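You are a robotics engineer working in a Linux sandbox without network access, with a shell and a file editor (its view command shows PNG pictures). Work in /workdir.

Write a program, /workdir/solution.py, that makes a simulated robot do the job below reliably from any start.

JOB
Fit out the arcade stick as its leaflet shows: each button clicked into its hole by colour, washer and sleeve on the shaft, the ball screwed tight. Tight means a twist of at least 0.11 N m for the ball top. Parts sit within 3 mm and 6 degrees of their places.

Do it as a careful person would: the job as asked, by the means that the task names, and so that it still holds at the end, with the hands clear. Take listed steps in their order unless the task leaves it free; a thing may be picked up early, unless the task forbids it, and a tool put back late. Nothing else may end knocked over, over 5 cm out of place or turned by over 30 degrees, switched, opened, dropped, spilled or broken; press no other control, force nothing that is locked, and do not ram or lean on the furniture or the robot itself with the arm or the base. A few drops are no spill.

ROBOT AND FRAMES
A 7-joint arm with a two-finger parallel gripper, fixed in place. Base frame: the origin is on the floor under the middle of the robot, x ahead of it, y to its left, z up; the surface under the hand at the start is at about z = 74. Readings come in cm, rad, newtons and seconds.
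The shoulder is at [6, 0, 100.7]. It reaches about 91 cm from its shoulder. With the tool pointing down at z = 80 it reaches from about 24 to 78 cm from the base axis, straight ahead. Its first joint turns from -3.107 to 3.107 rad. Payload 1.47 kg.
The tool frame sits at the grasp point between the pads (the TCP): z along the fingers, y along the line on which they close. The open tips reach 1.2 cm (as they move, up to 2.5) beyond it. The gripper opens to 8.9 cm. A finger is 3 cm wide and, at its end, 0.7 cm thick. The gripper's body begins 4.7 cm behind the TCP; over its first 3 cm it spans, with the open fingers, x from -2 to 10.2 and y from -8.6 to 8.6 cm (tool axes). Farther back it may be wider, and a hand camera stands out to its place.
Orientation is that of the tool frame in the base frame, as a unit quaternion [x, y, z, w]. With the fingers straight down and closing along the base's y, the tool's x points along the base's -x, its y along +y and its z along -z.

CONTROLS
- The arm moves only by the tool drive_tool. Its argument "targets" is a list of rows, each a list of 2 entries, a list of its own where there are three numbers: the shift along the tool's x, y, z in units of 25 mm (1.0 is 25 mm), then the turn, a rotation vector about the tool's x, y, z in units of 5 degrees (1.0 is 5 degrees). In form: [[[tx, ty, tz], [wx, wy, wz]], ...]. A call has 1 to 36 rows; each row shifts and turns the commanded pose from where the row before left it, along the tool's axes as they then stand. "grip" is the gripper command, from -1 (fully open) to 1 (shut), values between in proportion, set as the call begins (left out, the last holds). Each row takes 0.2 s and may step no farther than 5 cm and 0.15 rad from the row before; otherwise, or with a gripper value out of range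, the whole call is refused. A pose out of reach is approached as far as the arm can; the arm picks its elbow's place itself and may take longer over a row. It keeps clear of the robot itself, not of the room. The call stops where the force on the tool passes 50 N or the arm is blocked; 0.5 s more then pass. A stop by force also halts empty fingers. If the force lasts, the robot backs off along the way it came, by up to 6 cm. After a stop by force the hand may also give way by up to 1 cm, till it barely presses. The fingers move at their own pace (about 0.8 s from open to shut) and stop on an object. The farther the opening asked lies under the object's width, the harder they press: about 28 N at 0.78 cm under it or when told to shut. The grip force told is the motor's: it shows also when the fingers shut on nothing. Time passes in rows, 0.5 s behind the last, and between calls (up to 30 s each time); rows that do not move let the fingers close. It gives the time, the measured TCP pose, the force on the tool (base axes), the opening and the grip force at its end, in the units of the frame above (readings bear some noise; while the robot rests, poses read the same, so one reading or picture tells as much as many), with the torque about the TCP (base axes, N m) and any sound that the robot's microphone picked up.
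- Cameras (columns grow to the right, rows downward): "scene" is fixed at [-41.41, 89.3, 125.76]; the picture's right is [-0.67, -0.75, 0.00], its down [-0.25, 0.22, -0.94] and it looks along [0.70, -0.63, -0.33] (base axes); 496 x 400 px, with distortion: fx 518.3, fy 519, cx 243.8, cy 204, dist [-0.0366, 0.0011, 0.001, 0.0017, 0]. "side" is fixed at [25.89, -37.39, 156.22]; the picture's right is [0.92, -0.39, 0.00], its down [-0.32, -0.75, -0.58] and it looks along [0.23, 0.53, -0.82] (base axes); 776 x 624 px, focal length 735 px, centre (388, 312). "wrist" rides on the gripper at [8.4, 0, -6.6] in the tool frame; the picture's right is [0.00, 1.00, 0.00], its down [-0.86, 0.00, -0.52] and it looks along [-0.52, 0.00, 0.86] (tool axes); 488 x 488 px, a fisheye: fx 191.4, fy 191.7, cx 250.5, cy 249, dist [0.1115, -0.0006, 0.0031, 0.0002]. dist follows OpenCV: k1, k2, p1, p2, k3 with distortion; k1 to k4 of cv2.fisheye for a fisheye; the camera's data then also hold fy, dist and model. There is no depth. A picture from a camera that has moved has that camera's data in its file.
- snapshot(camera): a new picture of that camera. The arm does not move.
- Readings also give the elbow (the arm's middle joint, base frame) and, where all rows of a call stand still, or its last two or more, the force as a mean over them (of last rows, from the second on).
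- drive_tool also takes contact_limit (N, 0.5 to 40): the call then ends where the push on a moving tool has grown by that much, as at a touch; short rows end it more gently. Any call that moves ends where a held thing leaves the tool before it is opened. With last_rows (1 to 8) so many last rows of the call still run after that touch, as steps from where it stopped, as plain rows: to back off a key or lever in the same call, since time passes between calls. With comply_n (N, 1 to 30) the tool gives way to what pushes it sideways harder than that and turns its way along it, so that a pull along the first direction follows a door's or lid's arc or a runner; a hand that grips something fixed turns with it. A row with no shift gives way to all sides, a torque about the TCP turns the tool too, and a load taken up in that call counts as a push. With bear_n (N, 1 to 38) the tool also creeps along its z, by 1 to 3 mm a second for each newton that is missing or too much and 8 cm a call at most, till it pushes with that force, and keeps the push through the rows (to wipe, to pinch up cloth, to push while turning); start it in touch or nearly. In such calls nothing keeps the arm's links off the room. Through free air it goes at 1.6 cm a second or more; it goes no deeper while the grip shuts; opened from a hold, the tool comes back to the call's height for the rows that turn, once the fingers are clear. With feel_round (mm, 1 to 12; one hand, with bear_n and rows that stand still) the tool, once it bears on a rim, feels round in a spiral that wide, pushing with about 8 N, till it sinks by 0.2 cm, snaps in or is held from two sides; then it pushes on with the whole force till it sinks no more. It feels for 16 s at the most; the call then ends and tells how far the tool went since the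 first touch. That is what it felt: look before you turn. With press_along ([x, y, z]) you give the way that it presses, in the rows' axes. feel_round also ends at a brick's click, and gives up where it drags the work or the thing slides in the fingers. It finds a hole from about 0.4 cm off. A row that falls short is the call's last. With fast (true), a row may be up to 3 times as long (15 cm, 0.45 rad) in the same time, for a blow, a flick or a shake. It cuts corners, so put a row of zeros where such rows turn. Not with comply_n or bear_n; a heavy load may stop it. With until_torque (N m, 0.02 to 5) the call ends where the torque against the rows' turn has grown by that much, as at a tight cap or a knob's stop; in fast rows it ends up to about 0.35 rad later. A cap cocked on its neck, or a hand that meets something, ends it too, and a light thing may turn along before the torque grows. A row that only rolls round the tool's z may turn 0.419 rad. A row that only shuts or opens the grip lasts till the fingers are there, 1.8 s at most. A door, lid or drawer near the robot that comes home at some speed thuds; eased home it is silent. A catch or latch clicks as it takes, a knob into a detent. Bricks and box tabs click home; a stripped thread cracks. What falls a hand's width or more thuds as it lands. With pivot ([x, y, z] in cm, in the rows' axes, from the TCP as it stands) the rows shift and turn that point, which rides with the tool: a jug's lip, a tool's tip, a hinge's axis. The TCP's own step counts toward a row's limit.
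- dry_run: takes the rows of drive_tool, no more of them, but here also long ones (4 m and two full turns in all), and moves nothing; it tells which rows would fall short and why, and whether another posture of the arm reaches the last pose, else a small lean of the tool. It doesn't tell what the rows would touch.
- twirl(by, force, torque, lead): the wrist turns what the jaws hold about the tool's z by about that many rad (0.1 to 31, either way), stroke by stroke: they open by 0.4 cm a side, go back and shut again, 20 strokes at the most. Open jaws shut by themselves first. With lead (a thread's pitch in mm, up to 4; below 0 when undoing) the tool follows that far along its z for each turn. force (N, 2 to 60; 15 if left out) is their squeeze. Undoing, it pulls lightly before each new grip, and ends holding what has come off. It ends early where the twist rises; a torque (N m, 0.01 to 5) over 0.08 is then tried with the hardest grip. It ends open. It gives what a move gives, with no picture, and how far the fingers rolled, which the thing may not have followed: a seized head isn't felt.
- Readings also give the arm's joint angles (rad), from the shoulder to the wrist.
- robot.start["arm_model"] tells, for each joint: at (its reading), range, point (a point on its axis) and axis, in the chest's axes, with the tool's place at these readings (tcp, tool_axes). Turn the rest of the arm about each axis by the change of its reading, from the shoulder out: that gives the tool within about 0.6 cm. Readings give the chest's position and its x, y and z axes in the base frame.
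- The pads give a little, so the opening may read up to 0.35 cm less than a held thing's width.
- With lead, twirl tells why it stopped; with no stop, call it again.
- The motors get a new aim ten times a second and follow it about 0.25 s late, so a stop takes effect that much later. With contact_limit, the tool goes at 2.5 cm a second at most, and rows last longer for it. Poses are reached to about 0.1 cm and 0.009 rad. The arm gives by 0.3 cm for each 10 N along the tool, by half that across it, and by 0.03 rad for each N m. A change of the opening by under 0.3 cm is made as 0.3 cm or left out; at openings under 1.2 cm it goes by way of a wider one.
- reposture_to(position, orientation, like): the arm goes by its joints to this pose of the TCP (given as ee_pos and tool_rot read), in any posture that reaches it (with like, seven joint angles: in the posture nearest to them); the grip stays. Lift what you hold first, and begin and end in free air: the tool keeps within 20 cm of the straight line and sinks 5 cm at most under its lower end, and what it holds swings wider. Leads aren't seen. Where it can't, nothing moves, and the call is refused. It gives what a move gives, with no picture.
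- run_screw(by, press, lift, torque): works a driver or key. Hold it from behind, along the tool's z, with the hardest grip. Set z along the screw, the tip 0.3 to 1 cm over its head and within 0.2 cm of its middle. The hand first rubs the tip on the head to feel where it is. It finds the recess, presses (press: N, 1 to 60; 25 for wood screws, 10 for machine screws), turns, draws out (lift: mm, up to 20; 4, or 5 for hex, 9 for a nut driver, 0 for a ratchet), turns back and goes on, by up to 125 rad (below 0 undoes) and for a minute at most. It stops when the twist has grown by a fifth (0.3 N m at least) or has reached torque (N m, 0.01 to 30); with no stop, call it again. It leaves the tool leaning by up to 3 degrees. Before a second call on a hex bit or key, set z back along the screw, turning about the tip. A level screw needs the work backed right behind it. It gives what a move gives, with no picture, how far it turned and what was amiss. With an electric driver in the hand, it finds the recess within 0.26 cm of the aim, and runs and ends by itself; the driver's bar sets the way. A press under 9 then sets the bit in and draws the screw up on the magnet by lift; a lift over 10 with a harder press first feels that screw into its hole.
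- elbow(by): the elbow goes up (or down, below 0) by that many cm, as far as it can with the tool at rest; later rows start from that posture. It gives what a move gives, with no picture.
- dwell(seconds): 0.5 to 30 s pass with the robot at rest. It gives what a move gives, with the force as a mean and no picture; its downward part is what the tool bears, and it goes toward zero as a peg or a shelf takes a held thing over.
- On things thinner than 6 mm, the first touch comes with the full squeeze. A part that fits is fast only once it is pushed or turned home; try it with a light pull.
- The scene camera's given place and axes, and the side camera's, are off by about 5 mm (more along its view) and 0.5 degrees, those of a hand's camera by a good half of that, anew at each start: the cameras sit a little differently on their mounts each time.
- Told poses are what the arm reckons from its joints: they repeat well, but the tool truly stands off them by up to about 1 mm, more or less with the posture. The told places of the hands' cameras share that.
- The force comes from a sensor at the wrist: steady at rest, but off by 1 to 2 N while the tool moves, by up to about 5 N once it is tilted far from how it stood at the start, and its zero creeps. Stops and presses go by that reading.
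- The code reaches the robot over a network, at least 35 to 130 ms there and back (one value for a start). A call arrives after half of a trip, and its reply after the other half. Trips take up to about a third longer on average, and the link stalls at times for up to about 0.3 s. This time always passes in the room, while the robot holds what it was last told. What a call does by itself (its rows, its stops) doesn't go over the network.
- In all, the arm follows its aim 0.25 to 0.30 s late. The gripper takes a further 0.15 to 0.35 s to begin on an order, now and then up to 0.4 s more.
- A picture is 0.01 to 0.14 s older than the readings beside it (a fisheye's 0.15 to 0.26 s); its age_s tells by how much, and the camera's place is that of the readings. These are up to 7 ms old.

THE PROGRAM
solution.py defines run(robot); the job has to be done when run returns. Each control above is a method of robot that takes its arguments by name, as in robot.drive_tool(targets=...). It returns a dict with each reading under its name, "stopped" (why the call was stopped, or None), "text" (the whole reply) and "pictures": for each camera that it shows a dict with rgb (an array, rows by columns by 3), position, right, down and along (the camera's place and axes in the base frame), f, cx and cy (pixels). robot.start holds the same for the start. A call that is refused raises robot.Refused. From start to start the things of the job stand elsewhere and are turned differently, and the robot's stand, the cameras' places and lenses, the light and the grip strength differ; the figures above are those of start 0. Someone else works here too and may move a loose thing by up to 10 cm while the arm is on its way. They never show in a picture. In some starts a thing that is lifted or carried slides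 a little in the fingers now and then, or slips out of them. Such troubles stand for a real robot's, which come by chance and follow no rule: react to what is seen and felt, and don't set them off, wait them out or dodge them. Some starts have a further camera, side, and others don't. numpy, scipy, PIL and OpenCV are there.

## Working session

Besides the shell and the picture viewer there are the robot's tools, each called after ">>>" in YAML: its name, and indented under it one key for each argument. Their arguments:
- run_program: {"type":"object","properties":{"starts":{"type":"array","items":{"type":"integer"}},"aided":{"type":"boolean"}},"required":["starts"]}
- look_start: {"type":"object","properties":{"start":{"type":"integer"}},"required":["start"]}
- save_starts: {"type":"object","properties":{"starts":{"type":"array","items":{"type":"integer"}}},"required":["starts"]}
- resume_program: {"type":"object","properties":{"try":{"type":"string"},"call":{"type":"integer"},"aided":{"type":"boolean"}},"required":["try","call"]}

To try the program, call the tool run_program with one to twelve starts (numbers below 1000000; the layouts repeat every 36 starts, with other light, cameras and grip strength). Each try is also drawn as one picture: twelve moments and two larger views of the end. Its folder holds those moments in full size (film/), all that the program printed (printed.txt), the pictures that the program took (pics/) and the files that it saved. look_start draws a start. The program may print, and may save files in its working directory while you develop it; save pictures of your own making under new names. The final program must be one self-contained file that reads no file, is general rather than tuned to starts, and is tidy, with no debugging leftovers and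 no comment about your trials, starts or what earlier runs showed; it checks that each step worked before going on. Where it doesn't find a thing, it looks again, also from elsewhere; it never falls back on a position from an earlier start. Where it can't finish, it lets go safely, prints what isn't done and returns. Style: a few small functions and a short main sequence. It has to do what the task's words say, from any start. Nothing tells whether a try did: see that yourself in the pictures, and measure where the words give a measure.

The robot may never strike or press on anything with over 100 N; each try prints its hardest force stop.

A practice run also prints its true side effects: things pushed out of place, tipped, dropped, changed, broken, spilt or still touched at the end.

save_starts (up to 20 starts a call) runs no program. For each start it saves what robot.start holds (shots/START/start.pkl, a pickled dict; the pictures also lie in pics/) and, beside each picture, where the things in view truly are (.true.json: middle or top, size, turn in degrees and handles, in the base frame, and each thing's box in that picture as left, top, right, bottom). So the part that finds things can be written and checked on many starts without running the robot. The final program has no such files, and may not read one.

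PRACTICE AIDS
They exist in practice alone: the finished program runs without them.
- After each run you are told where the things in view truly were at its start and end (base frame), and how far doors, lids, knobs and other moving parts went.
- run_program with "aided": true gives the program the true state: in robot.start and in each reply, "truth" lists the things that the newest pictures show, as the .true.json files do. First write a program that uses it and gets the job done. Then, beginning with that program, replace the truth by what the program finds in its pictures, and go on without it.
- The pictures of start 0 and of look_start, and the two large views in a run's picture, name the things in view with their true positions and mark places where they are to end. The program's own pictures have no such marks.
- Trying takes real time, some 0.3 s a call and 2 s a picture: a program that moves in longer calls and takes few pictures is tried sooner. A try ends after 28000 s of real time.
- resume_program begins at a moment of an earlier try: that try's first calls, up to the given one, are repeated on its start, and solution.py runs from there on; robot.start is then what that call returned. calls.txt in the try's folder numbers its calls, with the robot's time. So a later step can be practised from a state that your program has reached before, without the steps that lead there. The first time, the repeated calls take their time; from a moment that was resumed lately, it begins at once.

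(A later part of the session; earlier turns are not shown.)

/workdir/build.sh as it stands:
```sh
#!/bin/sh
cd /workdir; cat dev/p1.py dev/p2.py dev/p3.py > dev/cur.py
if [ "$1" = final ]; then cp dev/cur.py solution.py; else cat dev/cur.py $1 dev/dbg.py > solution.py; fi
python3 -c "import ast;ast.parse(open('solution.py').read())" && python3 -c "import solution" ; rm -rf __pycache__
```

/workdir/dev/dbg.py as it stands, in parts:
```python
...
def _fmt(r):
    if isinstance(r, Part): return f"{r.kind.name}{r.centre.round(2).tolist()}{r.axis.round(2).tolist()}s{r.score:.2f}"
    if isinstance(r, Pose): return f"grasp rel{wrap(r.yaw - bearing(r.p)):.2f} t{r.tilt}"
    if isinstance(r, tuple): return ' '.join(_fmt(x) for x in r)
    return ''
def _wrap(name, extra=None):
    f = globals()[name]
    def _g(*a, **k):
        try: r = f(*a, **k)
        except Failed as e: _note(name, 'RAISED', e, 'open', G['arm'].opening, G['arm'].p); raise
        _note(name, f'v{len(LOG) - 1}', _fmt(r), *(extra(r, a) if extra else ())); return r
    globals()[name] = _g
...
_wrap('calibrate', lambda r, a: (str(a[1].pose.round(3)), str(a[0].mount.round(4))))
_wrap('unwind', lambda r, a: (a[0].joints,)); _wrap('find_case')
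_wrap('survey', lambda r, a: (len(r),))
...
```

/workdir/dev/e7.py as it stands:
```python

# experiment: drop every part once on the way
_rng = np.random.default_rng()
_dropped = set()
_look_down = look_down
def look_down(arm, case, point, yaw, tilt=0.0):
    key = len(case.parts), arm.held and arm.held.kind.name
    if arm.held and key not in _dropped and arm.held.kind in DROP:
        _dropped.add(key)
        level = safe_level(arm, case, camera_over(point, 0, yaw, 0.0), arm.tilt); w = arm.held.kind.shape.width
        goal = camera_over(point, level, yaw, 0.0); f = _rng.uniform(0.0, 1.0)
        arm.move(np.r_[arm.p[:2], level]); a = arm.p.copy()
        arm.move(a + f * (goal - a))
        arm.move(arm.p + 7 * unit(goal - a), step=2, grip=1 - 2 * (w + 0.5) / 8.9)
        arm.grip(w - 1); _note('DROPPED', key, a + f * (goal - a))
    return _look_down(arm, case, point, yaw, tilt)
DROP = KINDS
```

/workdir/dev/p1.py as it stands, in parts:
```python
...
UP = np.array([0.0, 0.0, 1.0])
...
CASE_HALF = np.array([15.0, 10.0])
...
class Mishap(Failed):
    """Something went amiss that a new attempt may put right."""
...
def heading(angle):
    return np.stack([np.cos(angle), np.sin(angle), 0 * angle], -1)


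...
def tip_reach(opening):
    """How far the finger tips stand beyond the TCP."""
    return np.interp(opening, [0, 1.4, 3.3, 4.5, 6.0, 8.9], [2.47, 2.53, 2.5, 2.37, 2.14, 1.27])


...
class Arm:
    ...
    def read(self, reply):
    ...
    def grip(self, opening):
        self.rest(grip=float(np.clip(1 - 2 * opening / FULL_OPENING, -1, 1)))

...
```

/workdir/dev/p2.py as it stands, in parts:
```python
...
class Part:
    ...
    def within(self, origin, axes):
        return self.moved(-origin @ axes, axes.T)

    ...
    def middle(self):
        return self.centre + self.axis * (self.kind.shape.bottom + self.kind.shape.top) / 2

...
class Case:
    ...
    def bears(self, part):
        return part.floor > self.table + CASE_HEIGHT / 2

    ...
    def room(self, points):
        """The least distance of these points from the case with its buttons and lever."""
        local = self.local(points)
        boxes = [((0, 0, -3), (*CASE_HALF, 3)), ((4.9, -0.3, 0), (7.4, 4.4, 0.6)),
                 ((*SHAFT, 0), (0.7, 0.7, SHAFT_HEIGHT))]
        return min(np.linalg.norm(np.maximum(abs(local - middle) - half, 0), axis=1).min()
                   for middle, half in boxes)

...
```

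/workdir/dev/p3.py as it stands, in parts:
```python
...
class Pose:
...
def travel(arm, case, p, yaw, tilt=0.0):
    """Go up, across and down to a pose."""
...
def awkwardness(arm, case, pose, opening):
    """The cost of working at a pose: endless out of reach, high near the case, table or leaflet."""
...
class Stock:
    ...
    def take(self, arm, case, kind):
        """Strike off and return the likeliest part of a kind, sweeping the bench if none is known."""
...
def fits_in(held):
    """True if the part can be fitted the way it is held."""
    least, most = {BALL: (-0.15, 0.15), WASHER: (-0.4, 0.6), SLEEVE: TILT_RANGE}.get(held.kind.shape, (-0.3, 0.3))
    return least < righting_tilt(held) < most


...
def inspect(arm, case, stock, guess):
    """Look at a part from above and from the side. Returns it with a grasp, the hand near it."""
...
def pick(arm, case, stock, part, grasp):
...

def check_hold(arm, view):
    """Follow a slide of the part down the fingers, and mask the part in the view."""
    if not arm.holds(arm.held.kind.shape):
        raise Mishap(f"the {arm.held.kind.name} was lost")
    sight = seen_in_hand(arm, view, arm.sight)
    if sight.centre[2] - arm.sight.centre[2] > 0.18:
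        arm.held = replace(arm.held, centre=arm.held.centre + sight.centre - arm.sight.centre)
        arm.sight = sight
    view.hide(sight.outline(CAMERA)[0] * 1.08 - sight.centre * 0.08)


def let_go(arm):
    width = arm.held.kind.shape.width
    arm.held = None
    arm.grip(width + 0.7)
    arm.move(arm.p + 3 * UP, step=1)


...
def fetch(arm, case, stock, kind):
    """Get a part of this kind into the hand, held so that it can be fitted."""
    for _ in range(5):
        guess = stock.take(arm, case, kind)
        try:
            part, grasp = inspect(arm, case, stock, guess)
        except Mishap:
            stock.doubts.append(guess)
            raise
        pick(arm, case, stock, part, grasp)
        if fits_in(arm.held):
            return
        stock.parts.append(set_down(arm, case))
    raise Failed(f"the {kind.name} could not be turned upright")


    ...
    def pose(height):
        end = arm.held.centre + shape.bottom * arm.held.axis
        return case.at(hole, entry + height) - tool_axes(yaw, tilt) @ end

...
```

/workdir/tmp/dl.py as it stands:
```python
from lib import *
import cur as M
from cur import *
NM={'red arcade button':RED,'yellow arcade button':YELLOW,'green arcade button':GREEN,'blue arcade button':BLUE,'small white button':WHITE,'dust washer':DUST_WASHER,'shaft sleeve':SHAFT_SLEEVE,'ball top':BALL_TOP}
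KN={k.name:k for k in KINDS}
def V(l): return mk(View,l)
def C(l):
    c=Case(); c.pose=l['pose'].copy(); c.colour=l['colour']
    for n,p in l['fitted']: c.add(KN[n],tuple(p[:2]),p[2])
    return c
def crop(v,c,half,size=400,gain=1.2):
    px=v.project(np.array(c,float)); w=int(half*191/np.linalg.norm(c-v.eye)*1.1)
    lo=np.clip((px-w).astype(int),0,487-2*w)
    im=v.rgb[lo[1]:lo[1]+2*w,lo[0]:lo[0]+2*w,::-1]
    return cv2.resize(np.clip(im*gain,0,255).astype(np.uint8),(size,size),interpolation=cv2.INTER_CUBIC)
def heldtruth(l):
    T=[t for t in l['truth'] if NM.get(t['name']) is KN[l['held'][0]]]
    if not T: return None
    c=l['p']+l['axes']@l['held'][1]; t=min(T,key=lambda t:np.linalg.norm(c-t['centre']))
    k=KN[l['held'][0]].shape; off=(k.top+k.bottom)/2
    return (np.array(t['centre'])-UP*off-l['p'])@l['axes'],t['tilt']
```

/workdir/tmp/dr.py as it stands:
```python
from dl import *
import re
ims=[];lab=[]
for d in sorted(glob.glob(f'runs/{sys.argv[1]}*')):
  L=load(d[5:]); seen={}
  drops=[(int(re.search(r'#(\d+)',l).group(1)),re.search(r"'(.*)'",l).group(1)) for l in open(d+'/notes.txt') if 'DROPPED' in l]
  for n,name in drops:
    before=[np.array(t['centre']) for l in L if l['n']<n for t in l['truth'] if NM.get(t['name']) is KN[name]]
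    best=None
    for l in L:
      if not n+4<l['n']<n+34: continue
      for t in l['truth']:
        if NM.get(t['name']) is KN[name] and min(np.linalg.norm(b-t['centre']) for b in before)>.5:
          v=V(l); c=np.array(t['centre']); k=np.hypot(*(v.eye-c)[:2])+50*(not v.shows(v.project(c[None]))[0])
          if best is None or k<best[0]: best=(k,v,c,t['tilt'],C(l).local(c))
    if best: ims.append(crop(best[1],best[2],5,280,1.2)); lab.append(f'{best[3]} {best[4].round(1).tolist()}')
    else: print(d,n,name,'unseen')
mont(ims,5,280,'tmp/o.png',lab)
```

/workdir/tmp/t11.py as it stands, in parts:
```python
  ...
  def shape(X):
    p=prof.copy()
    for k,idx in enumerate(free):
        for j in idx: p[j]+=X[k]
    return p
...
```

```bash
cd /workdir && grep -v "placing_pose\|  case v\|seen_in\|survey v\|fetch RAISED\|set_down/move\|snap" runs/018_start16/notes.txt | sed 's/stopped in row.*//; s/ button//' | awk -F'#' '{n=$2+0} n>=470 && n<=682' | grep -v "settled.*s0\.[0-3]\|settled.*s-" | cut -c9-140 | head -50; grep -n "RAISED" -B3 runs/011_start12/notes.txt | tail -8 | cut -c1-250
```

```text
#475 pick v94  blue[-0.04, -0.04, 2.02][-0.0, 0.0, -1.0]s0.81 3.27
#475 fetch v94 
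#483     fit_button/insert/move/drive [48.48, 11.87, 83.48] open 3.27 F [-0.3, 0.2, 0.3] None 
#484 insert v95  [-0.09, -0.35, -0.76] F [1.8, 2.6, 3.2]
#500 settled v97 green[50.63, 8.16, 80.55][-0.0, 0.0, -1.0]s0.46
#500 settled v97 green[51.18, 8.16, 81.45][0.98, 0.03, 0.2]s0.49
#500 settled v97 green[49.63, 7.85, 81.45][-0.96, -0.28, -0.07]s0.42
#500 settled v97 green[49.87, 7.74, 81.43][-0.72, -0.42, 0.55]s0.44
#500 inspect v97 green[51.18, 8.16, 81.45][0.98, 0.03, 0.2]s0.49 grasp rel-0.14 t-0.24
#505 pick RAISED the green was missed open 4.22 [51.72, 8.18, 83.37]
#533 settled v105 green[50.37, 8.25, 82.66][-0.07, 0.37, 0.92]s0.40
#533 settled v105 green[50.82, 8.22, 80.55][-0.0, 0.0, -1.0]s0.50
#533 settled v105 green[51.24, 8.22, 81.45][0.97, 0.05, 0.23]s0.57
#533 settled v105 green[49.6, 8.17, 81.45][-0.98, -0.06, 0.2]s0.57
#533 settled v105 green[51.13, 8.23, 81.3][0.86, 0.03, 0.51]s0.54
#533 settled v105 green[49.78, 8.13, 81.69][-0.87, -0.08, 0.48]s0.62
#533 inspect v105 green[49.78, 8.13, 81.69][-0.87, -0.08, 0.48]s0.62 grasp rel-0.10 t0.24
#541 pick RAISED the green was missed open 4.26 [49.37, 8.09, 83.7]
#587 settled v119 green[50.48, 7.86, 81.87][-0.0, -0.0, 1.0]s0.41
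#587 settled v119 green[51.3, 8.19, 81.45][0.97, -0.0, 0.24]s0.46
#587 settled v119 green[50.15, 7.54, 81.62][-0.61, -0.51, 0.61]s0.50
#587 inspect v119 green[50.48, 7.86, 81.87][-0.0, -0.0, 1.0]s0.41 grasp rel-1.50 t0
#592 pick RAISED the green was missed open 4.22 [50.44, 7.9, 83.9]
#620 settled v127 green[50.36, 8.28, 81.87][0.0, 0.0, 1.0]s0.43
#620 settled v127 green[51.16, 8.62, 81.45][0.94, 0.33, 0.03]s0.49
#620 settled v127 green[49.67, 8.0, 81.45][-0.9, -0.34, 0.29]s0.51
#620 settled v127 green[51.05, 8.36, 81.07][0.81, 0.05, 0.59]s0.58
#620 inspect v127 green[51.05, 8.36, 81.07][0.81, 0.05, 0.59]s0.58 grasp rel-0.12 t0
#631 pick v128  green[-0.0, 0.04, 2.14][0.81, 0.0, -0.58]s0.58 2.93
#637 set_down v128 green[59.07, 4.38, 81.87][-0.0, 0.0, 1.0]s2.00
#646 settled v130 green[59.08, 4.27, 81.87][0.0, 0.0, 1.0]s0.60
#646 settled v130 green[58.97, 4.35, 80.55][0.0, 0.0, -1.0]s0.56
#646 settled v130 green[58.44, 4.96, 81.45][-0.78, 0.61, 0.12]s0.44
#646 inspect v130 green[59.08, 4.27, 81.87][0.0, 0.0, 1.0]s0.60 grasp rel-0.30 t0
#653 pick RAISED the green was missed open 4.22 [59.15, 4.25, 83.91]
#681 settled v138 green[59.1, 4.37, 81.87][-0.0, 0.0, 1.0]s0.60
#681 settled v138 green[58.98, 4.37, 80.55][0.0, -0.0, -1.0]s0.63
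#681 settled v138 green[58.19, 4.14, 81.45][-0.96, -0.24, -0.11]s0.42
#681 inspect v138 green[58.98, 4.37, 80.55][0.0, -0.0, -1.0]s0.63 grasp rel-0.46 t0.8
37-  165.5 #115 settled v21 green button[43.59, 36.05, 76.02][-0.6, 0.79, 0.1]s0.22
38:  165.5 #115 inspect RAISED the green button is not there at a closer look open 4.24 [43.86, 35.31, 82.04]
39:  165.5 #115 fetch RAISED the green button is not there at a closer look open 4.24 [43.86, 35.31, 82.04]
--
161-  579.2 #411 seen_in_hand v64 shaft sleeve[-0.27, -0.03, 2.78][0.23, -0.0, -0.97]s0.67
162-  579.2 #411   case v64 [-0.024 -0.043  0.001  0.   ] [0.86]
163-  580.7 #412     insert/travel/move/drive [17.86, 56.95, 88.83] open 0.4 F [0.2, 0.8, -0.3] None stopped in row 3: the held thing left the tool; the commanded pose is now the measured one 
164:  580.7 #412 insert RAISED the move was stopped (stopped in row 3: the held thing left the tool; the commanded pose is now the measured one) open 0.4 [17.86, 56.95, 88.83]
```

```bash
cd /workdir && python3 - <<'EOF'
p1=open('dev/p1.py').read(); p2=open('dev/p2.py').read(); p3=open('dev/p3.py').read()
def sub(s,a,b):
    assert s.count(a)==1,(s.count(a),a); return s.replace(a,b)
p3=sub(p3,'''    width = arm.held.kind.shape.width
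    arm.held = None
    arm.grip(width + 0.7)
''','''    arm.held = None
    arm.grip(arm.opening + 0.75)
''')
p3=sub(p3,'''def check_hold(arm, view):
''','''def lift_out(arm, case, part):
    """Take a part that lies against the case, closing the fingers along the wall."""
    local = case.local(part.middle)[:2]
    gaps = abs(local) - CASE_HALF
    outward = case.pose[3] + np.pi / 2 * gaps.argmax() + np.pi * (local[gaps.argmax()] < 0)
    p = np.r_[part.middle[:2], case.table + tip_reach(0) + 0.4] + max(1.8 - gaps.max(), 0) * heading(outward)
    grasp = min((Pose(p, outward + turn, 0.0) for turn in (0, np.pi)), key=lambda pose: awkwardness(arm, case, pose, 5))
    arm.grip(part.kind.shape.width + 2)
    travel(arm, case, grasp.p, grasp.yaw)
    arm.grip(0)
    if arm.opening < 1:
        arm.grip(3)
        raise Mishap(f"the {part.kind.name} was missed")
    arm.held = Part(part.kind, np.r_[p[:2], case.table - part.kind.shape.bottom], UP).within(arm.p, arm.axes)


def check_hold(arm, view):
''')
p3=sub(p3,'''        try:
            part, grasp = inspect(arm, case, stock, guess)
        except Mishap:
            stock.doubts.append(guess)
            raise
        pick(arm, case, stock, part, grasp)
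        if fits_in(arm.held):
            return
''','''        stock.doubts.append(guess) if False else None
        hemmed_in = not case.bears(guess) and case.room(guess.middle[None]) < (2 if guess.lean < 0.1 else 3.9)
        try:
            if hemmed_in:
                lift_out(arm, case, guess)
            else:
                pick(arm, case, stock, *inspect(arm, case, stock, guess))
        except Mishap:
            stock.doubts.append(guess)
            raise
        stock.doubts, stock.misses = [], []
        if fits_in(arm.held) and not hemmed_in:
            return
'''.replace("        stock.doubts.append(guess) if False else None\n",""))
p3=sub(p3,'''    for _ in range(5):
        guess = stock.take''','''    for _ in range(6):
        guess = stock.take''')
open('dev/p3.py','w').write(p3)
d=open('dev/dbg.py').read()
d=sub(d,"_wrap('find_case')","_wrap('find_case'); _wrap('lift_out', lambda r, a: (_fmt(a[2]), a[0].opening))")
open('dev/dbg.py','w').write(d)
EOF
sed -n '/^def pick/,/^def lift_out/p' dev/p3.py | head -24
```

```text
def pick(arm, case, stock, part, grasp):
    shape = part.kind.shape
    if abs(wrap(grasp.yaw - arm.yaw)) + abs(grasp.tilt - arm.tilt) > 0.35:
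        travel(arm, case, *grasp.back(3.5))
    for distance, step in ((1.2, 0.5), (0.4, 0.3), (0, 0.2)):
        if not arm.move(*grasp.back(distance), step=step, contact_limit=4) and np.linalg.norm(arm.p - grasp.p) > 0.25:
            stock.misses.append(grasp)
            arm.move(*grasp.back(3.5))
            raise Mishap(f"something is in the way to the {part.kind.name}")
    arm.grip(shape.width - 1)
    if not arm.holds(shape, 0.25):
        stock.doubts.append(part)
        stock.misses.append(grasp)
        arm.grip(shape.width + FINGER_PLAY)
        raise Mishap(f"the {part.kind.name} was missed")
    arm.held = upside_up(part.within(arm.p, arm.axes))
    arm.held.centre[1] = arm.held.axis[1] = 0
    arm.sight = seen_in_hand(arm, arm.look(), arm.held)
    arm.held.centre[1] = arm.sight.centre[1]
    if not (arm.move(arm.p + 1.5 * UP, step=0.5) and arm.move(arm.p - 3 * arm.axes[:, 2])):
        raise Mishap(f"the {part.kind.name} did not come up")


def lift_out(arm, case, part):
```

```bash
cd /workdir && python3 - <<'EOF'
p3=open('dev/p3.py').read()
def sub(s,a,b):
    assert s.count(a)==1,(s.count(a),a); return s.replace(a,b)
p3=sub(p3,'''        stock.doubts.append(part)
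        stock.misses.append(grasp)
''','''        stock.misses.append(grasp)
''')
i=p3.index("        guess = stock.take(arm, case, kind)"); j=p3.index("        stock.doubts, stock.misses = [], []")
p3=p3[:i]+'''        part = stock.take(arm, case, kind)
        hemmed_in = not case.bears(part) and case.room(part.middle[None]) < (2 if part.lean < 0.1 else 3.9)
        try:
            if hemmed_in:
                lift_out(arm, case, part)
            else:
                part, grasp = inspect(arm, case, stock, part)
                pick(arm, case, stock, part, grasp)
        except Mishap:
            stock.doubts.append(part)
            raise
'''+p3[j:]
open('dev/p3.py','w').write(p3)
EOF
./build.sh dev/e7.py; sed -n '/^def fetch/,/^# ---/p' dev/p3.py
```

```text
def fetch(arm, case, stock, kind):
    """Get a part of this kind into the hand, held so that it can be fitted."""
    for _ in range(6):
        part = stock.take(arm, case, kind)
        hemmed_in = not case.bears(part) and case.room(part.middle[None]) < (2 if part.lean < 0.1 else 3.9)
        try:
            if hemmed_in:
                lift_out(arm, case, part)
            else:
                part, grasp = inspect(arm, case, stock, part)
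                pick(arm, case, stock, part, grasp)
        except Mishap:
            stock.doubts.append(part)
            raise
        stock.doubts, stock.misses = [], []
        if fits_in(arm.held) and not hemmed_in:
            return
        stock.parts.append(set_down(arm, case))
    raise Failed(f"the {kind.name} could not be turned upright")


# ---------------------------------------------------------------- fitting a part
```

>>> run_program:
  starts: [22,15,16,17]
  aided: true

```text
start 22: the program ran to its end; ended at 1442 s after 884 calls; force stops 0; side effects: ar button0 on the floor; picture: runs/019_start22/film.png
truly, at the start (base frame, cm): arcade stick case middle [49.4, 28.4, 78.7], turned 97.0 degrees; dust washer middle [49.2, 52.0, 75.3], turned -90.0 degrees; shaft sleeve middle [56.1, 56.2, 75.6], turned 82.0 degrees; red arcade button middle [50.1, -3.2, 75.8], turned -87.0 degrees; yellow arcade button middle [36.9, 2.9, 75.8], turned -87.0 degrees; green arcade button middle [43.7, -3.5, 75.8], turned -87.0 degrees; blue arcade button middle [56.1, 3.9, 75.8], turned -87.0 degrees; blue arcade button middle [37.3, -3.9, 75.8], turned -87.0 degrees; green arcade button middle [49.7, 3.6, 75.8], turned -87.0 degrees; red arcade button middle [43.3, 3.2, 75.8], turned -87.0 degrees; yellow arcade button middle [56.5, -2.9, 75.8], turned -87.0 degrees; small white button middle [36.4, 52.0, 75.8], turned -90.0 degrees; ball top middle [42.6, 52.0, 76.0], turned -90.0 degrees; lever tray middle [46.0, 52.0, 74.6], turned -90.0 degrees
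truly, at the end (base frame, cm): arcade stick case middle [49.1, 28.5, 78.7], turned 98.0 degrees; dust washer middle [49.2, 52.0, 75.3], turned -90.0 degrees; shaft sleeve middle [56.1, 56.2, 75.6], turned 82.0 degrees; red arcade button middle [9.2, 27.9, 1.4], turned -67.0 degrees; yellow arcade button middle [47.1, 24.3, 81.4], turned -121.0 degrees; green arcade button middle [63.2, 28.3, 75.4], turned -68.0 degrees; blue arcade button middle [52.1, 28.1, 79.3], turned -43.0 degrees; blue arcade button middle [45.8, 38.8, 79.3], turned -34.0 degrees; green arcade button middle [45.7, 34.9, 79.3], turned -65.0 degrees; red arcade button middle [48.2, 27.6, 79.3], turned -60.0 degrees; yellow arcade button middle [46.3, 31.2, 79.3], turned -140.0 degrees; small white button middle [36.4, 52.0, 75.8], turned -90.0 degrees; ball top middle [42.6, 52.0, 76.0], turned -90.0 degrees; leaflet middle [78.0, 15.1, 87.3], turned -87.0 degrees; lever tray middle [46.0, 52.0, 74.6], turned -90.0 degrees; duster middle [70.5, 55.7, 76.1], its own corners [[67.4, 52.1, 74.1], [74.0, 46.8, 74.1], [65.4, 50.6, 74.1], [77.3, 59.4, 74.1]], 18% lying open
Trying again: the red button was lost.
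Trying again: the yellow button was lost.
Trying again: the green button was lost.
Trying again: the blue button was lost.
Trying again: the blue button is not there at a closer look.
Trying again: the blue button was lost.
Trying again: the green button was lost.
Trying again: the way is blocked.
Trying again: the way is blocked.
Trying again: the way is blocked.
Trying again: the way is blocked.
Trying again: the way is blocked.
Trying again: the way is blocked.
Trying again: the green button is not where it was.
Stopped: the way is blocked. Not fitted: green button, red button, yellow button, white button, dust washer, shaft sleeve, ball top.

start 15: the program ran to its end; ended at 694 s after 469 calls; force stops 0; side effects: ar button4 on the floor; picture: runs/019_start15/film.png
truly, at the start (base frame, cm): arcade stick case middle [32.2, 55.5, 78.7], turned -41.0 degrees; dust washer middle [12.2, 71.6, 75.3], turned -45.0 degrees; shaft sleeve middle [20.0, 74.2, 75.6], turned -150.0 degrees; red arcade button middle [51.2, 32.5, 75.8], turned -49.0 degrees; yellow arcade button middle [37.1, 29.1, 75.8], turned -49.0 degrees; green arcade button middle [46.4, 28.2, 75.8], turned -49.0 degrees; blue arcade button middle [51.5, 41.8, 75.8], turned -49.0 degrees; blue arcade button middle [41.6, 24.0, 75.8], turned -49.0 degrees; green arcade button middle [46.7, 37.6, 75.8], turned -49.0 degrees; red arcade button middle [41.9, 33.3, 75.8], turned -49.0 degrees; yellow arcade button middle [56.0, 36.7, 75.8], turned -49.0 degrees; small white button middle [3.1, 62.5, 75.8], turned -45.0 degrees; ball top middle [7.5, 66.9, 76.0], turned -45.0 degrees; button tray middle [46.5, 32.9, 74.5], turned -49.0 degrees
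truly, at the end (base frame, cm): arcade stick case middle [32.2, 55.5, 78.7], turned -41.0 degrees; dust washer middle [12.2, 71.6, 75.3], turned -45.0 degrees; shaft sleeve middle [20.0, 74.2, 75.6], turned -150.0 degrees; red arcade button middle [32.3, 56.8, 79.3], turned -53.0 degrees; yellow arcade button middle [36.1, 55.4, 79.3], turned -32.0 degrees; green arcade button middle [39.0, 52.9, 79.3], turned -45.0 degrees; blue arcade button middle [41.5, 50.0, 79.3], turned -20.0 degrees; blue arcade button middle [63.1, 13.8, 1.6], turned -108.0 degrees; green arcade button middle [46.7, 37.6, 75.8], turned -49.0 degrees; red arcade button middle [41.8, 33.4, 75.8], turned -48.0 degrees; yellow arcade button middle [45.9, 32.1, 76.0], turned -11.0 degrees; small white button middle [3.1, 62.5, 75.8], turned -45.0 degrees; ball top middle [7.5, 66.9, 76.0], turned -45.0 degrees; button tray middle [46.5, 32.9, 74.5], turned -49.0 degrees; battery cell middle [67.7, 26.1, 74.9], turned -45.0 degrees; battery cell middle [70.5, 28.9, 74.9], turned -45.0 degrees
Trying again: the red button was lost.
Trying again: the yellow button was lost.
Trying again: something is in the way to the yellow button.
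Trying again: the green button was lost.
Trying again: the blue button was lost.
Trying again: the blue button was lost.
Stopped: no blue button was found. Not fitted: blue button, green button, red button, yellow button, white button, dust washer, shaft sleeve, ball top.

start 16: the program crashed; ended at 544 s after 388 calls; force stops 0; side effects: ar button3 is still touched; picture: runs/019_start16/film.png
truly, at the start (base frame, cm): arcade stick case middle [51.5, 11.3, 78.7], turned -86.0 degrees; dust washer middle [49.2, 37.0, 75.3], turned -90.0 degrees; shaft sleeve middle [53.5, 40.1, 75.6], turned 12.0 degrees; red arcade button middle [51.7, -17.8, 75.8], turned -86.0 degrees; yellow arcade button middle [38.4, -11.9, 75.8], turned -86.0 degrees; green arcade button middle [45.3, -18.3, 75.8], turned -86.0 degrees; blue arcade button middle [57.6, -10.6, 75.8], turned -86.0 degrees; blue arcade button middle [38.9, -18.7, 75.8], turned -86.0 degrees; green arcade button middle [51.2, -11.0, 75.8], turned -86.0 degrees; red arcade button middle [44.8, -11.5, 75.8], turned -86.0 degrees; yellow arcade button middle [58.1, -17.3, 75.8], turned -86.0 degrees; small white button middle [36.4, 37.0, 75.8], turned -90.0 degrees; ball top middle [42.6, 37.0, 76.0], turned -90.0 degrees; battery cell middle [56.3, -34.4, 74.9], turned -90.0 degrees; button tray middle [48.3, -14.6, 74.5], turned -86.0 degrees; battery cell middle [60.3, -34.4, 74.9], turned -90.0 degrees
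truly, at the end (base frame, cm): arcade stick case middle [51.5, 11.3, 78.7], turned -86.0 degrees; dust washer middle [49.2, 37.0, 75.3], turned -90.0 degrees; shaft sleeve middle [53.5, 40.1, 75.6], turned 12.0 degrees; red arcade button middle [50.5, -14.0, 76.0], turned -162.0 degrees; yellow arcade button middle [54.1, 8.5, 79.3], turned -78.0 degrees; green arcade button middle [54.4, 4.7, 79.3], turned -53.0 degrees; blue arcade button middle [45.5, 13.6, 90.8], turned -11.0 degrees; blue arcade button middle [54.1, 0.9, 79.3], turned -55.0 degrees; green arcade button middle [52.0, -20.4, 76.2], turned -169.0 degrees; red arcade button middle [52.4, 12.2, 79.3], turned -53.0 degrees; yellow arcade button middle [58.1, -17.3, 75.8], turned -84.0 degrees; small white button middle [36.4, 37.0, 75.8], turned -90.0 degrees; ball top middle [42.6, 37.0, 76.0], turned -90.0 degrees; lever tray middle [46.0, 37.0, 74.6], turned -90.0 degrees; button tray middle [48.3, -14.6, 74.5], turned -86.0 degrees; leaflet middle [75.6, -4.4, 87.3], turned -92.0 degrees
Trying again: the red button was lost.
Trying again: the yellow button was lost.
Trying again: the green button was lost.
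Trying again: the blue button was lost.
Trying again: the way is blocked.
Trying again: the way is blocked.
Trying again: the way is blocked.
Stopped: it found no way there; nothing moved. Not fitted: blue button, green button, red button, yellow button, white button, dust washer, shaft sleeve, ball top.
Traceback (most recent call last):
  File "solution.py", line 1239, in run
    try: _run(robot)
         ~~~~^^^^^^^
  File "solution.py", line 1170, in run
    withdraw(arm, case)
    ~~~~~~~~^^^^^^^^^^^
  File "solution.py", line 1154, in withdraw
    set_down(arm, case)
    ~~~~~~~~^^^^^^^^^^^
  File "solution.py", line 1222, in _g
    try: r = f(*a, **k)
             ~^^^^^^^^^
  File "solution.py", line 1009, in set_down
    travel(arm, case, pose.p + UP, pose.yaw, pose.tilt)
    ~~~~~~^^^^^^^^^^^^^^^^^^^^^^^^^^^^^^^^^^^^^^^^^^^^^
  File "solution.py", line 663, in travel
    unwind(arm, case)
    ~~~~~~^^^^^^^^^^^
  File "solution.py", line 1222, in _g
    try: r = f(*a, **k)
             ~^^^^^^^^^
  File "solution.py", line 648, in unwind
    arm.read(arm.robot.reposture_to(
             ~~~~~~~~~~~~~~~~~~~~~~^
Refused: it found no way there; nothing moved

start 17: the program ran to its end; ended at 2273 s after 1510 calls; force stops 0; side effects: none; picture: runs/019_start17/film.png
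truly, at the start (base frame, cm): arcade stick case middle [26.4, 59.4, 78.7], turned -48.0 degrees; dust washer middle [8.6, 75.1, 75.3], turned -45.0 degrees; shaft sleeve middle [14.4, 74.6, 75.6], turned -50.0 degrees; red arcade button middle [50.1, 36.8, 75.8], turned -42.0 degrees; yellow arcade button middle [36.5, 31.9, 75.8], turned -42.0 degrees; green arcade button middle [45.8, 32.1, 75.8], turned -42.0 degrees; blue arcade button middle [49.3, 46.1, 75.8], turned -42.0 degrees; blue arcade button middle [41.5, 27.3, 75.8], turned -42.0 degrees; green arcade button middle [45.1, 41.4, 75.8], turned -42.0 degrees; red arcade button middle [40.8, 36.6, 75.8], turned -42.0 degrees; yellow arcade button middle [54.4, 41.6, 75.8], turned -42.0 degrees; small white button middle [-0.4, 66.0, 75.8], turned -45.0 degrees; ball top middle [4.0, 70.4, 76.0], turned -45.0 degrees
truly, at the end (base frame, cm): arcade stick case middle [26.4, 59.4, 78.7], turned -48.0 degrees; dust washer middle [8.6, 75.1, 75.3], turned -45.0 degrees; shaft sleeve middle [14.4, 74.6, 75.6], turned -50.0 degrees; red arcade button middle [26.6, 60.7, 79.3], turned -13.0 degrees; yellow arcade button middle [32.7, 56.0, 82.2], turned -116.0 degrees; green arcade button middle [27.2, 56.1, 79.3], turned -3.0 degrees; blue arcade button middle [34.8, 52.7, 79.3], turned -39.0 degrees; blue arcade button middle [23.7, 58.0, 79.3], turned -12.0 degrees; green arcade button middle [32.7, 55.9, 79.3], turned -36.0 degrees; red arcade button middle [29.8, 53.3, 79.3], turned -40.0 degrees; yellow arcade button middle [30.2, 58.8, 79.3], turned 63.0 degrees; small white button middle [-0.4, 66.0, 75.8], turned -45.0 degrees; ball top middle [4.0, 70.4, 76.0], turned -45.0 degrees; lever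 tray middle [6.4, 72.8, 74.6], turned -45.0 degrees; duster middle [21.1, 92.8, 76.1], its own corners [[21.4, 88.0, 74.1], [29.8, 89.0, 74.1], [21.1, 85.6, 74.1], [23.3, 100.2, 74.1]], 18% lying open; leaflet middle [47.2, 71.7, 87.3], turned -44.0 degrees
Trying again: the red button was lost.
Trying again: the yellow button was lost.
Trying again: the yellow button did not click.
Trying again: the yellow button was missed.
Trying again: the way is blocked.
Trying again: the yellow button would not go in.
Trying again: the green button was lost.
Trying again: the green button was missed.
Trying again: the green button is out of reach.
Trying again: the part slipped out.
Trying again: the blue button was lost.
Trying again: the blue button was lost.
Trying again: the green button was lost.
Trying again: the red button is not there at a closer look.
Trying again: the red button is not there at a closer look.
Trying again: the red button is not there at a closer look.
Trying again: the red button is not there at a closer look.
Trying again: the red button is not there at a closer look.
Trying again: the red button is not there at a closer look.
Trying again: the red button was lost.
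Trying again: the yellow button was lost.
Stopped: no yellow button was found. Not fitted: yellow button, white button, dust washer, shaft sleeve, ball top.
```

```bash
cd /workdir && ls runs | tail -5; f() { grep -v "settled\|placing_pose\|  case v\|seen_in\|survey v\|fetch RAISED\|fetch v\|set_down/move\|snap" $1/notes.txt | sed 's/stopped in row.*//; s/ button//'; }; echo == 16; f runs/019_start16 | tail -22 | cut -c9-230; echo == 22; f runs/019_start22 | tail -9 | cut -c9-200; grep -h lift_out runs/019_*/notes.txt | cut -c1-160
```

```text
018_start22
019_start15
019_start16
019_start17
019_start22
== 16
#371    SHORT travel/unwind/move/drive [46.34, 14.14, 91.56] [0.681, 0.93, -0.508, 1.077, -3.032, -1.658, 2.532] nrow 1 (row 1: joint 5, 6 at its end (1 is at the shoulder); short by 2.1 cm and 0.0 rad)
#371 unwind v70  [0.681, 0.93, -0.508, 1.077, -3.032, -1.658, 2.532]
#372    SHORT set_down/travel/move/drive [46.29, 14.2, 91.55] [0.684, 0.929, -0.508, 1.08, -3.032, -1.658, 2.534] nrow 1 (row 1: joint 5, 6 at its end (1 is at the shoulder); short by 1.4 cm and 0.087 rad)
#373    SHORT travel/unwind/move/drive [46.26, 14.18, 91.67] [0.684, 0.929, -0.51, 1.079, -3.032, -1.66, 2.534] nrow 1 (row 1: joint 5, 6 at its end (1 is at the shoulder); short by 2.0 cm and 0.0 rad)
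#374    SHORT travel/unwind/move/drive [46.19, 14.25, 91.85] [0.696, 0.918, -0.513, 1.091, -3.039, -1.653, 2.534] nrow 1 (row 1: joint 5, 6 at its end (1 is at the shoulder); short by 2.0 cm and 0.0 rad)
#374 unwind v70  [0.696, 0.918, -0.513, 1.091, -3.039, -1.653, 2.534]
#374 set_down RAISED the way is blocked open 3.27 [46.19, 14.25, 91.85]
#375    SHORT set_down/travel/move/drive [46.19, 14.26, 91.85] [0.695, 0.918, -0.513, 1.091, -3.039, -1.653, 2.534] nrow 1 (row 1: joint 5, 6 at its end (1 is at the shoulder); short by 1.4 cm and 0.105 rad)
#376    SHORT travel/unwind/move/drive [46.2, 14.27, 91.96] [0.695, 0.918, -0.513, 1.089, -3.039, -1.656, 2.534] nrow 1 (row 1: joint 5, 6 at its end (1 is at the shoulder); short by 1.8 cm and 0.017 rad)
#377    SHORT travel/unwind/move/drive [46.13, 14.19, 92.16] [0.698, 0.902, -0.515, 1.105, -3.039, -1.646, 2.531] nrow 1 (row 1: joint 5, 6 at its end (1 is at the shoulder); short by 1.9 cm and 0.017 rad)
#377 unwind v70  [0.698, 0.902, -0.515, 1.105, -3.039, -1.646, 2.531]
#378    SHORT set_down/travel/move/drive [46.14, 14.19, 92.15] [0.698, 0.902, -0.515, 1.105, -3.039, -1.646, 2.531] nrow 1 (row 1: joint 5, 6 at its end (1 is at the shoulder); short by 1.5 cm and 0.105 rad)
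#379    SHORT travel/unwind/move/drive [46.1, 14.2, 92.34] [0.698, 0.901, -0.517, 1.103, -3.039, -1.649, 2.531] nrow 1 (row 1: joint 5, 6 at its end (1 is at the shoulder); short by 1.7 cm and 0.017 rad)
#380    SHORT travel/unwind/move/drive [46.14, 14.18, 92.44] [0.698, 0.901, -0.517, 1.101, -3.039, -1.653, 2.529] nrow 1 (row 1: joint 5, 6 at its end (1 is at the shoulder); short by 1.7 cm and 0.017 rad)
#380 unwind v70  [0.698, 0.901, -0.517, 1.101, -3.039, -1.653, 2.529]
#380 set_down RAISED the way is blocked open 3.27 [46.14, 14.18, 92.44]
#381    SHORT set_down/travel/move/drive [46.14, 14.18, 92.44] [0.698, 0.901, -0.517, 1.101, -3.039, -1.653, 2.529] nrow 1 (row 1: joint 5, 6 at its end (1 is at the shoulder); short by 1.5 cm and 0.105 rad)
#382    SHORT travel/unwind/move/drive [45.99, 14.15, 92.77] [0.702, 0.892, -0.52, 1.107, -3.04, -1.655, 2.529] nrow 1 (row 1: joint 5, 6 at its end (1 is at the shoulder); short by 1.4 cm and 0.017 rad)
#383    SHORT travel/unwind/move/drive [45.97, 14.15, 92.97] [0.703, 0.881, -0.52, 1.115, -3.039, -1.649, 2.527] nrow 1 (row 1: joint 5, 6 at its end (1 is at the shoulder); short by 1.6 cm and 0.017 rad)
#384    SHORT set_down/travel/move/drive [45.98, 14.15, 92.96] [0.703, 0.881, -0.52, 1.115, -3.039, -1.649, 2.527] nrow 1 (row 1: joint 5, 6 at its end (1 is at the shoulder); short by 1.5 cm and 0.105 rad)
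#385    SHORT travel/unwind/move/drive [45.98, 14.15, 93.1] [0.703, 0.881, -0.522, 1.114, -3.039, -1.653, 2.527] nrow 1 (row 1: joint 5, 6 at its end (1 is at the shoulder); short by 2.7 cm and 0.017 rad)
#386    SHORT travel/unwind/move/drive [46.01, 14.15, 93.19] [0.702, 0.88, -0.522, 1.112, -3.039, -1.655, 2.525] nrow 1 (row 1: joint 5, 6 at its end (1 is at the shoulder); short by 1.4 cm and 0.017 rad)
== 22
#797 unwind v153  [0.908, -0.089, 0.091, 2.166, 0.009, 1.061, -0.007]
#806     inspect/travel/move/drive [60.16, 27.9, 81.0] open 4.24 F [3.0, 0.9, 1.4] None 
#806 inspect RAISED the way is blocked open 4.24 [60.16, 27.9, 81.0]
#832     inspect/travel/move/drive [60.15, 29.32, 81.84] open 4.19 F [3.3, 0.2, 0.6] None 
#832 inspect RAISED the way is blocked open 4.19 [60.15, 29.32, 81.84]
#835 unwind v162  [0.539, -0.084, -0.042, 2.164, -0.003, 1.063, 0.796]
#858 inspect RAISED the green is not where it was open 4.16 [71.57, -9.66, 87.4]
#883     inspect/travel/move/drive [60.03, 28.13, 81.08] open 4.24 F [2.1, 0.9, 1.4] None 
#883 inspect RAISED the way is blocked open 4.24 [60.03, 28.13, 81.08]
 1881.6 #1230 lift_out v248  red button[14.67, 52.71, 75.14][-0.0, -0.0, -1.0]s0.74 3.27
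  782.4 #495 lift_out v93  blue button[41.42, 44.35, 76.03][0.0, 0.0, 1.0]s0.52 3.17
```

```bash
cd /workdir && f() { grep -v "settled\|placing_pose\|  case v\|seen_in\|survey v\|fetch RAISED\|fetch v\|set_down/move" $1/notes.txt | sed 's/stopped in row.*//; s/ button//'; }; f runs/019_start17 | awk -F'#' '{n=$2+0} n>=150 && n<=400' | cut -c9-150 | head -48; python3 tmp/dr.py 019
```

```text
#170 inspect v38 yellow[21.01, 59.43, 81.37][0.25, -0.66, 0.71]s0.49 grasp rel-2.53 t-0.5
#181 pick v39  yellow[0.07, -0.04, 2.06][0.28, 0.0, -0.96]s0.49 3.27
#190 insert v40  [-0.03, 0.07, -0.73] F [0.5, 0.9, 0.4]
#194     install/fit_button/move/drive [30.17, 59.03, 84.9] open 0.0 F [0.4, 0.0, -0.1] None 
#195     install/fit_button/move/drive [30.11, 59.12, 84.87] open 0.0 F [0.1, -0.5, 2.2] None 
#202     install/fit_button/move/drive [30.25, 58.86, 84.86] open 0.0 F [0.3, -0.4, 0.2] None 
#203     install/fit_button/move/drive [30.42, 59.13, 84.92] open 0.0 F [0.0, -0.6, 2.6] None 
#210     install/fit_button/move/drive [30.28, 58.89, 84.89] open 0.0 F [0.1, -0.5, 0.7] None 
#211     install/fit_button/move/drive [30.3, 58.91, 84.88] open 0.0 F [0.3, -0.6, 3.0] None 
#242 inspect v51 yellow[31.16, 59.19, 81.44][0.95, 0.32, 0.05]s0.44 grasp rel-0.84 t0.12
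#247 pick RAISED the yellow was missed open 4.19 [30.75, 59.38, 83.88]
#252 unwind v51  [1.136, -0.087, 0.031, 2.168, 0.007, 1.059, 0.836]
#278 inspect v59 yellow[36.49, 31.93, 76.46][-0.0, 0.0, 1.0]s0.74 grasp rel-1.65 t0
#286 pick v60  yellow[0.01, -0.03, 2.01][-0.0, 0.0, -1.0]s0.74 3.27
#292     insert/travel/move/drive [30.16, 58.86, 86.49] open 3.27 F [0.4, 0.6, 0.5] None 
#292 insert RAISED the way is blocked open 3.27 [30.16, 58.86, 86.49]
#297 set_down v61 yellow[23.17, 52.52, 81.86][0.0, -0.0, 1.0]s2.00
#343 inspect v75 yellow[23.2, 52.52, 81.86][-0.0, -0.0, 1.0]s0.66 grasp rel-0.75 t0
#353 pick v76  yellow[-0.04, -0.03, 2.0][-0.0, 0.0, -1.0]s0.66 3.27
#361 unwind v77  [1.265, -0.087, -0.084, 2.168, -0.005, 1.061, 0.754]
#364     fit_button/insert/move/drive [30.34, 58.77, 85.78] open 3.27 F [-0.7, -0.6, 1.3] None 
#371     fit_button/insert/move/drive [30.29, 58.8, 85.8] open 3.27 F [-0.4, -0.7, 0.9] None 
#378     fit_button/insert/move/drive [30.33, 58.82, 85.84] open 3.27 F [0.3, 1.3, 0.4] None 
#385     fit_button/insert/move/drive [30.32, 58.78, 85.78] open 3.27 F [-0.3, -0.8, 1.5] None 
#386 insert RAISED the yellow would not go in open 3.27 [29.76, 59.04, 85.53]
#391 set_down v80 yellow[36.63, 58.51, 81.86][-0.0, 0.0, 1.0]s2.00
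```

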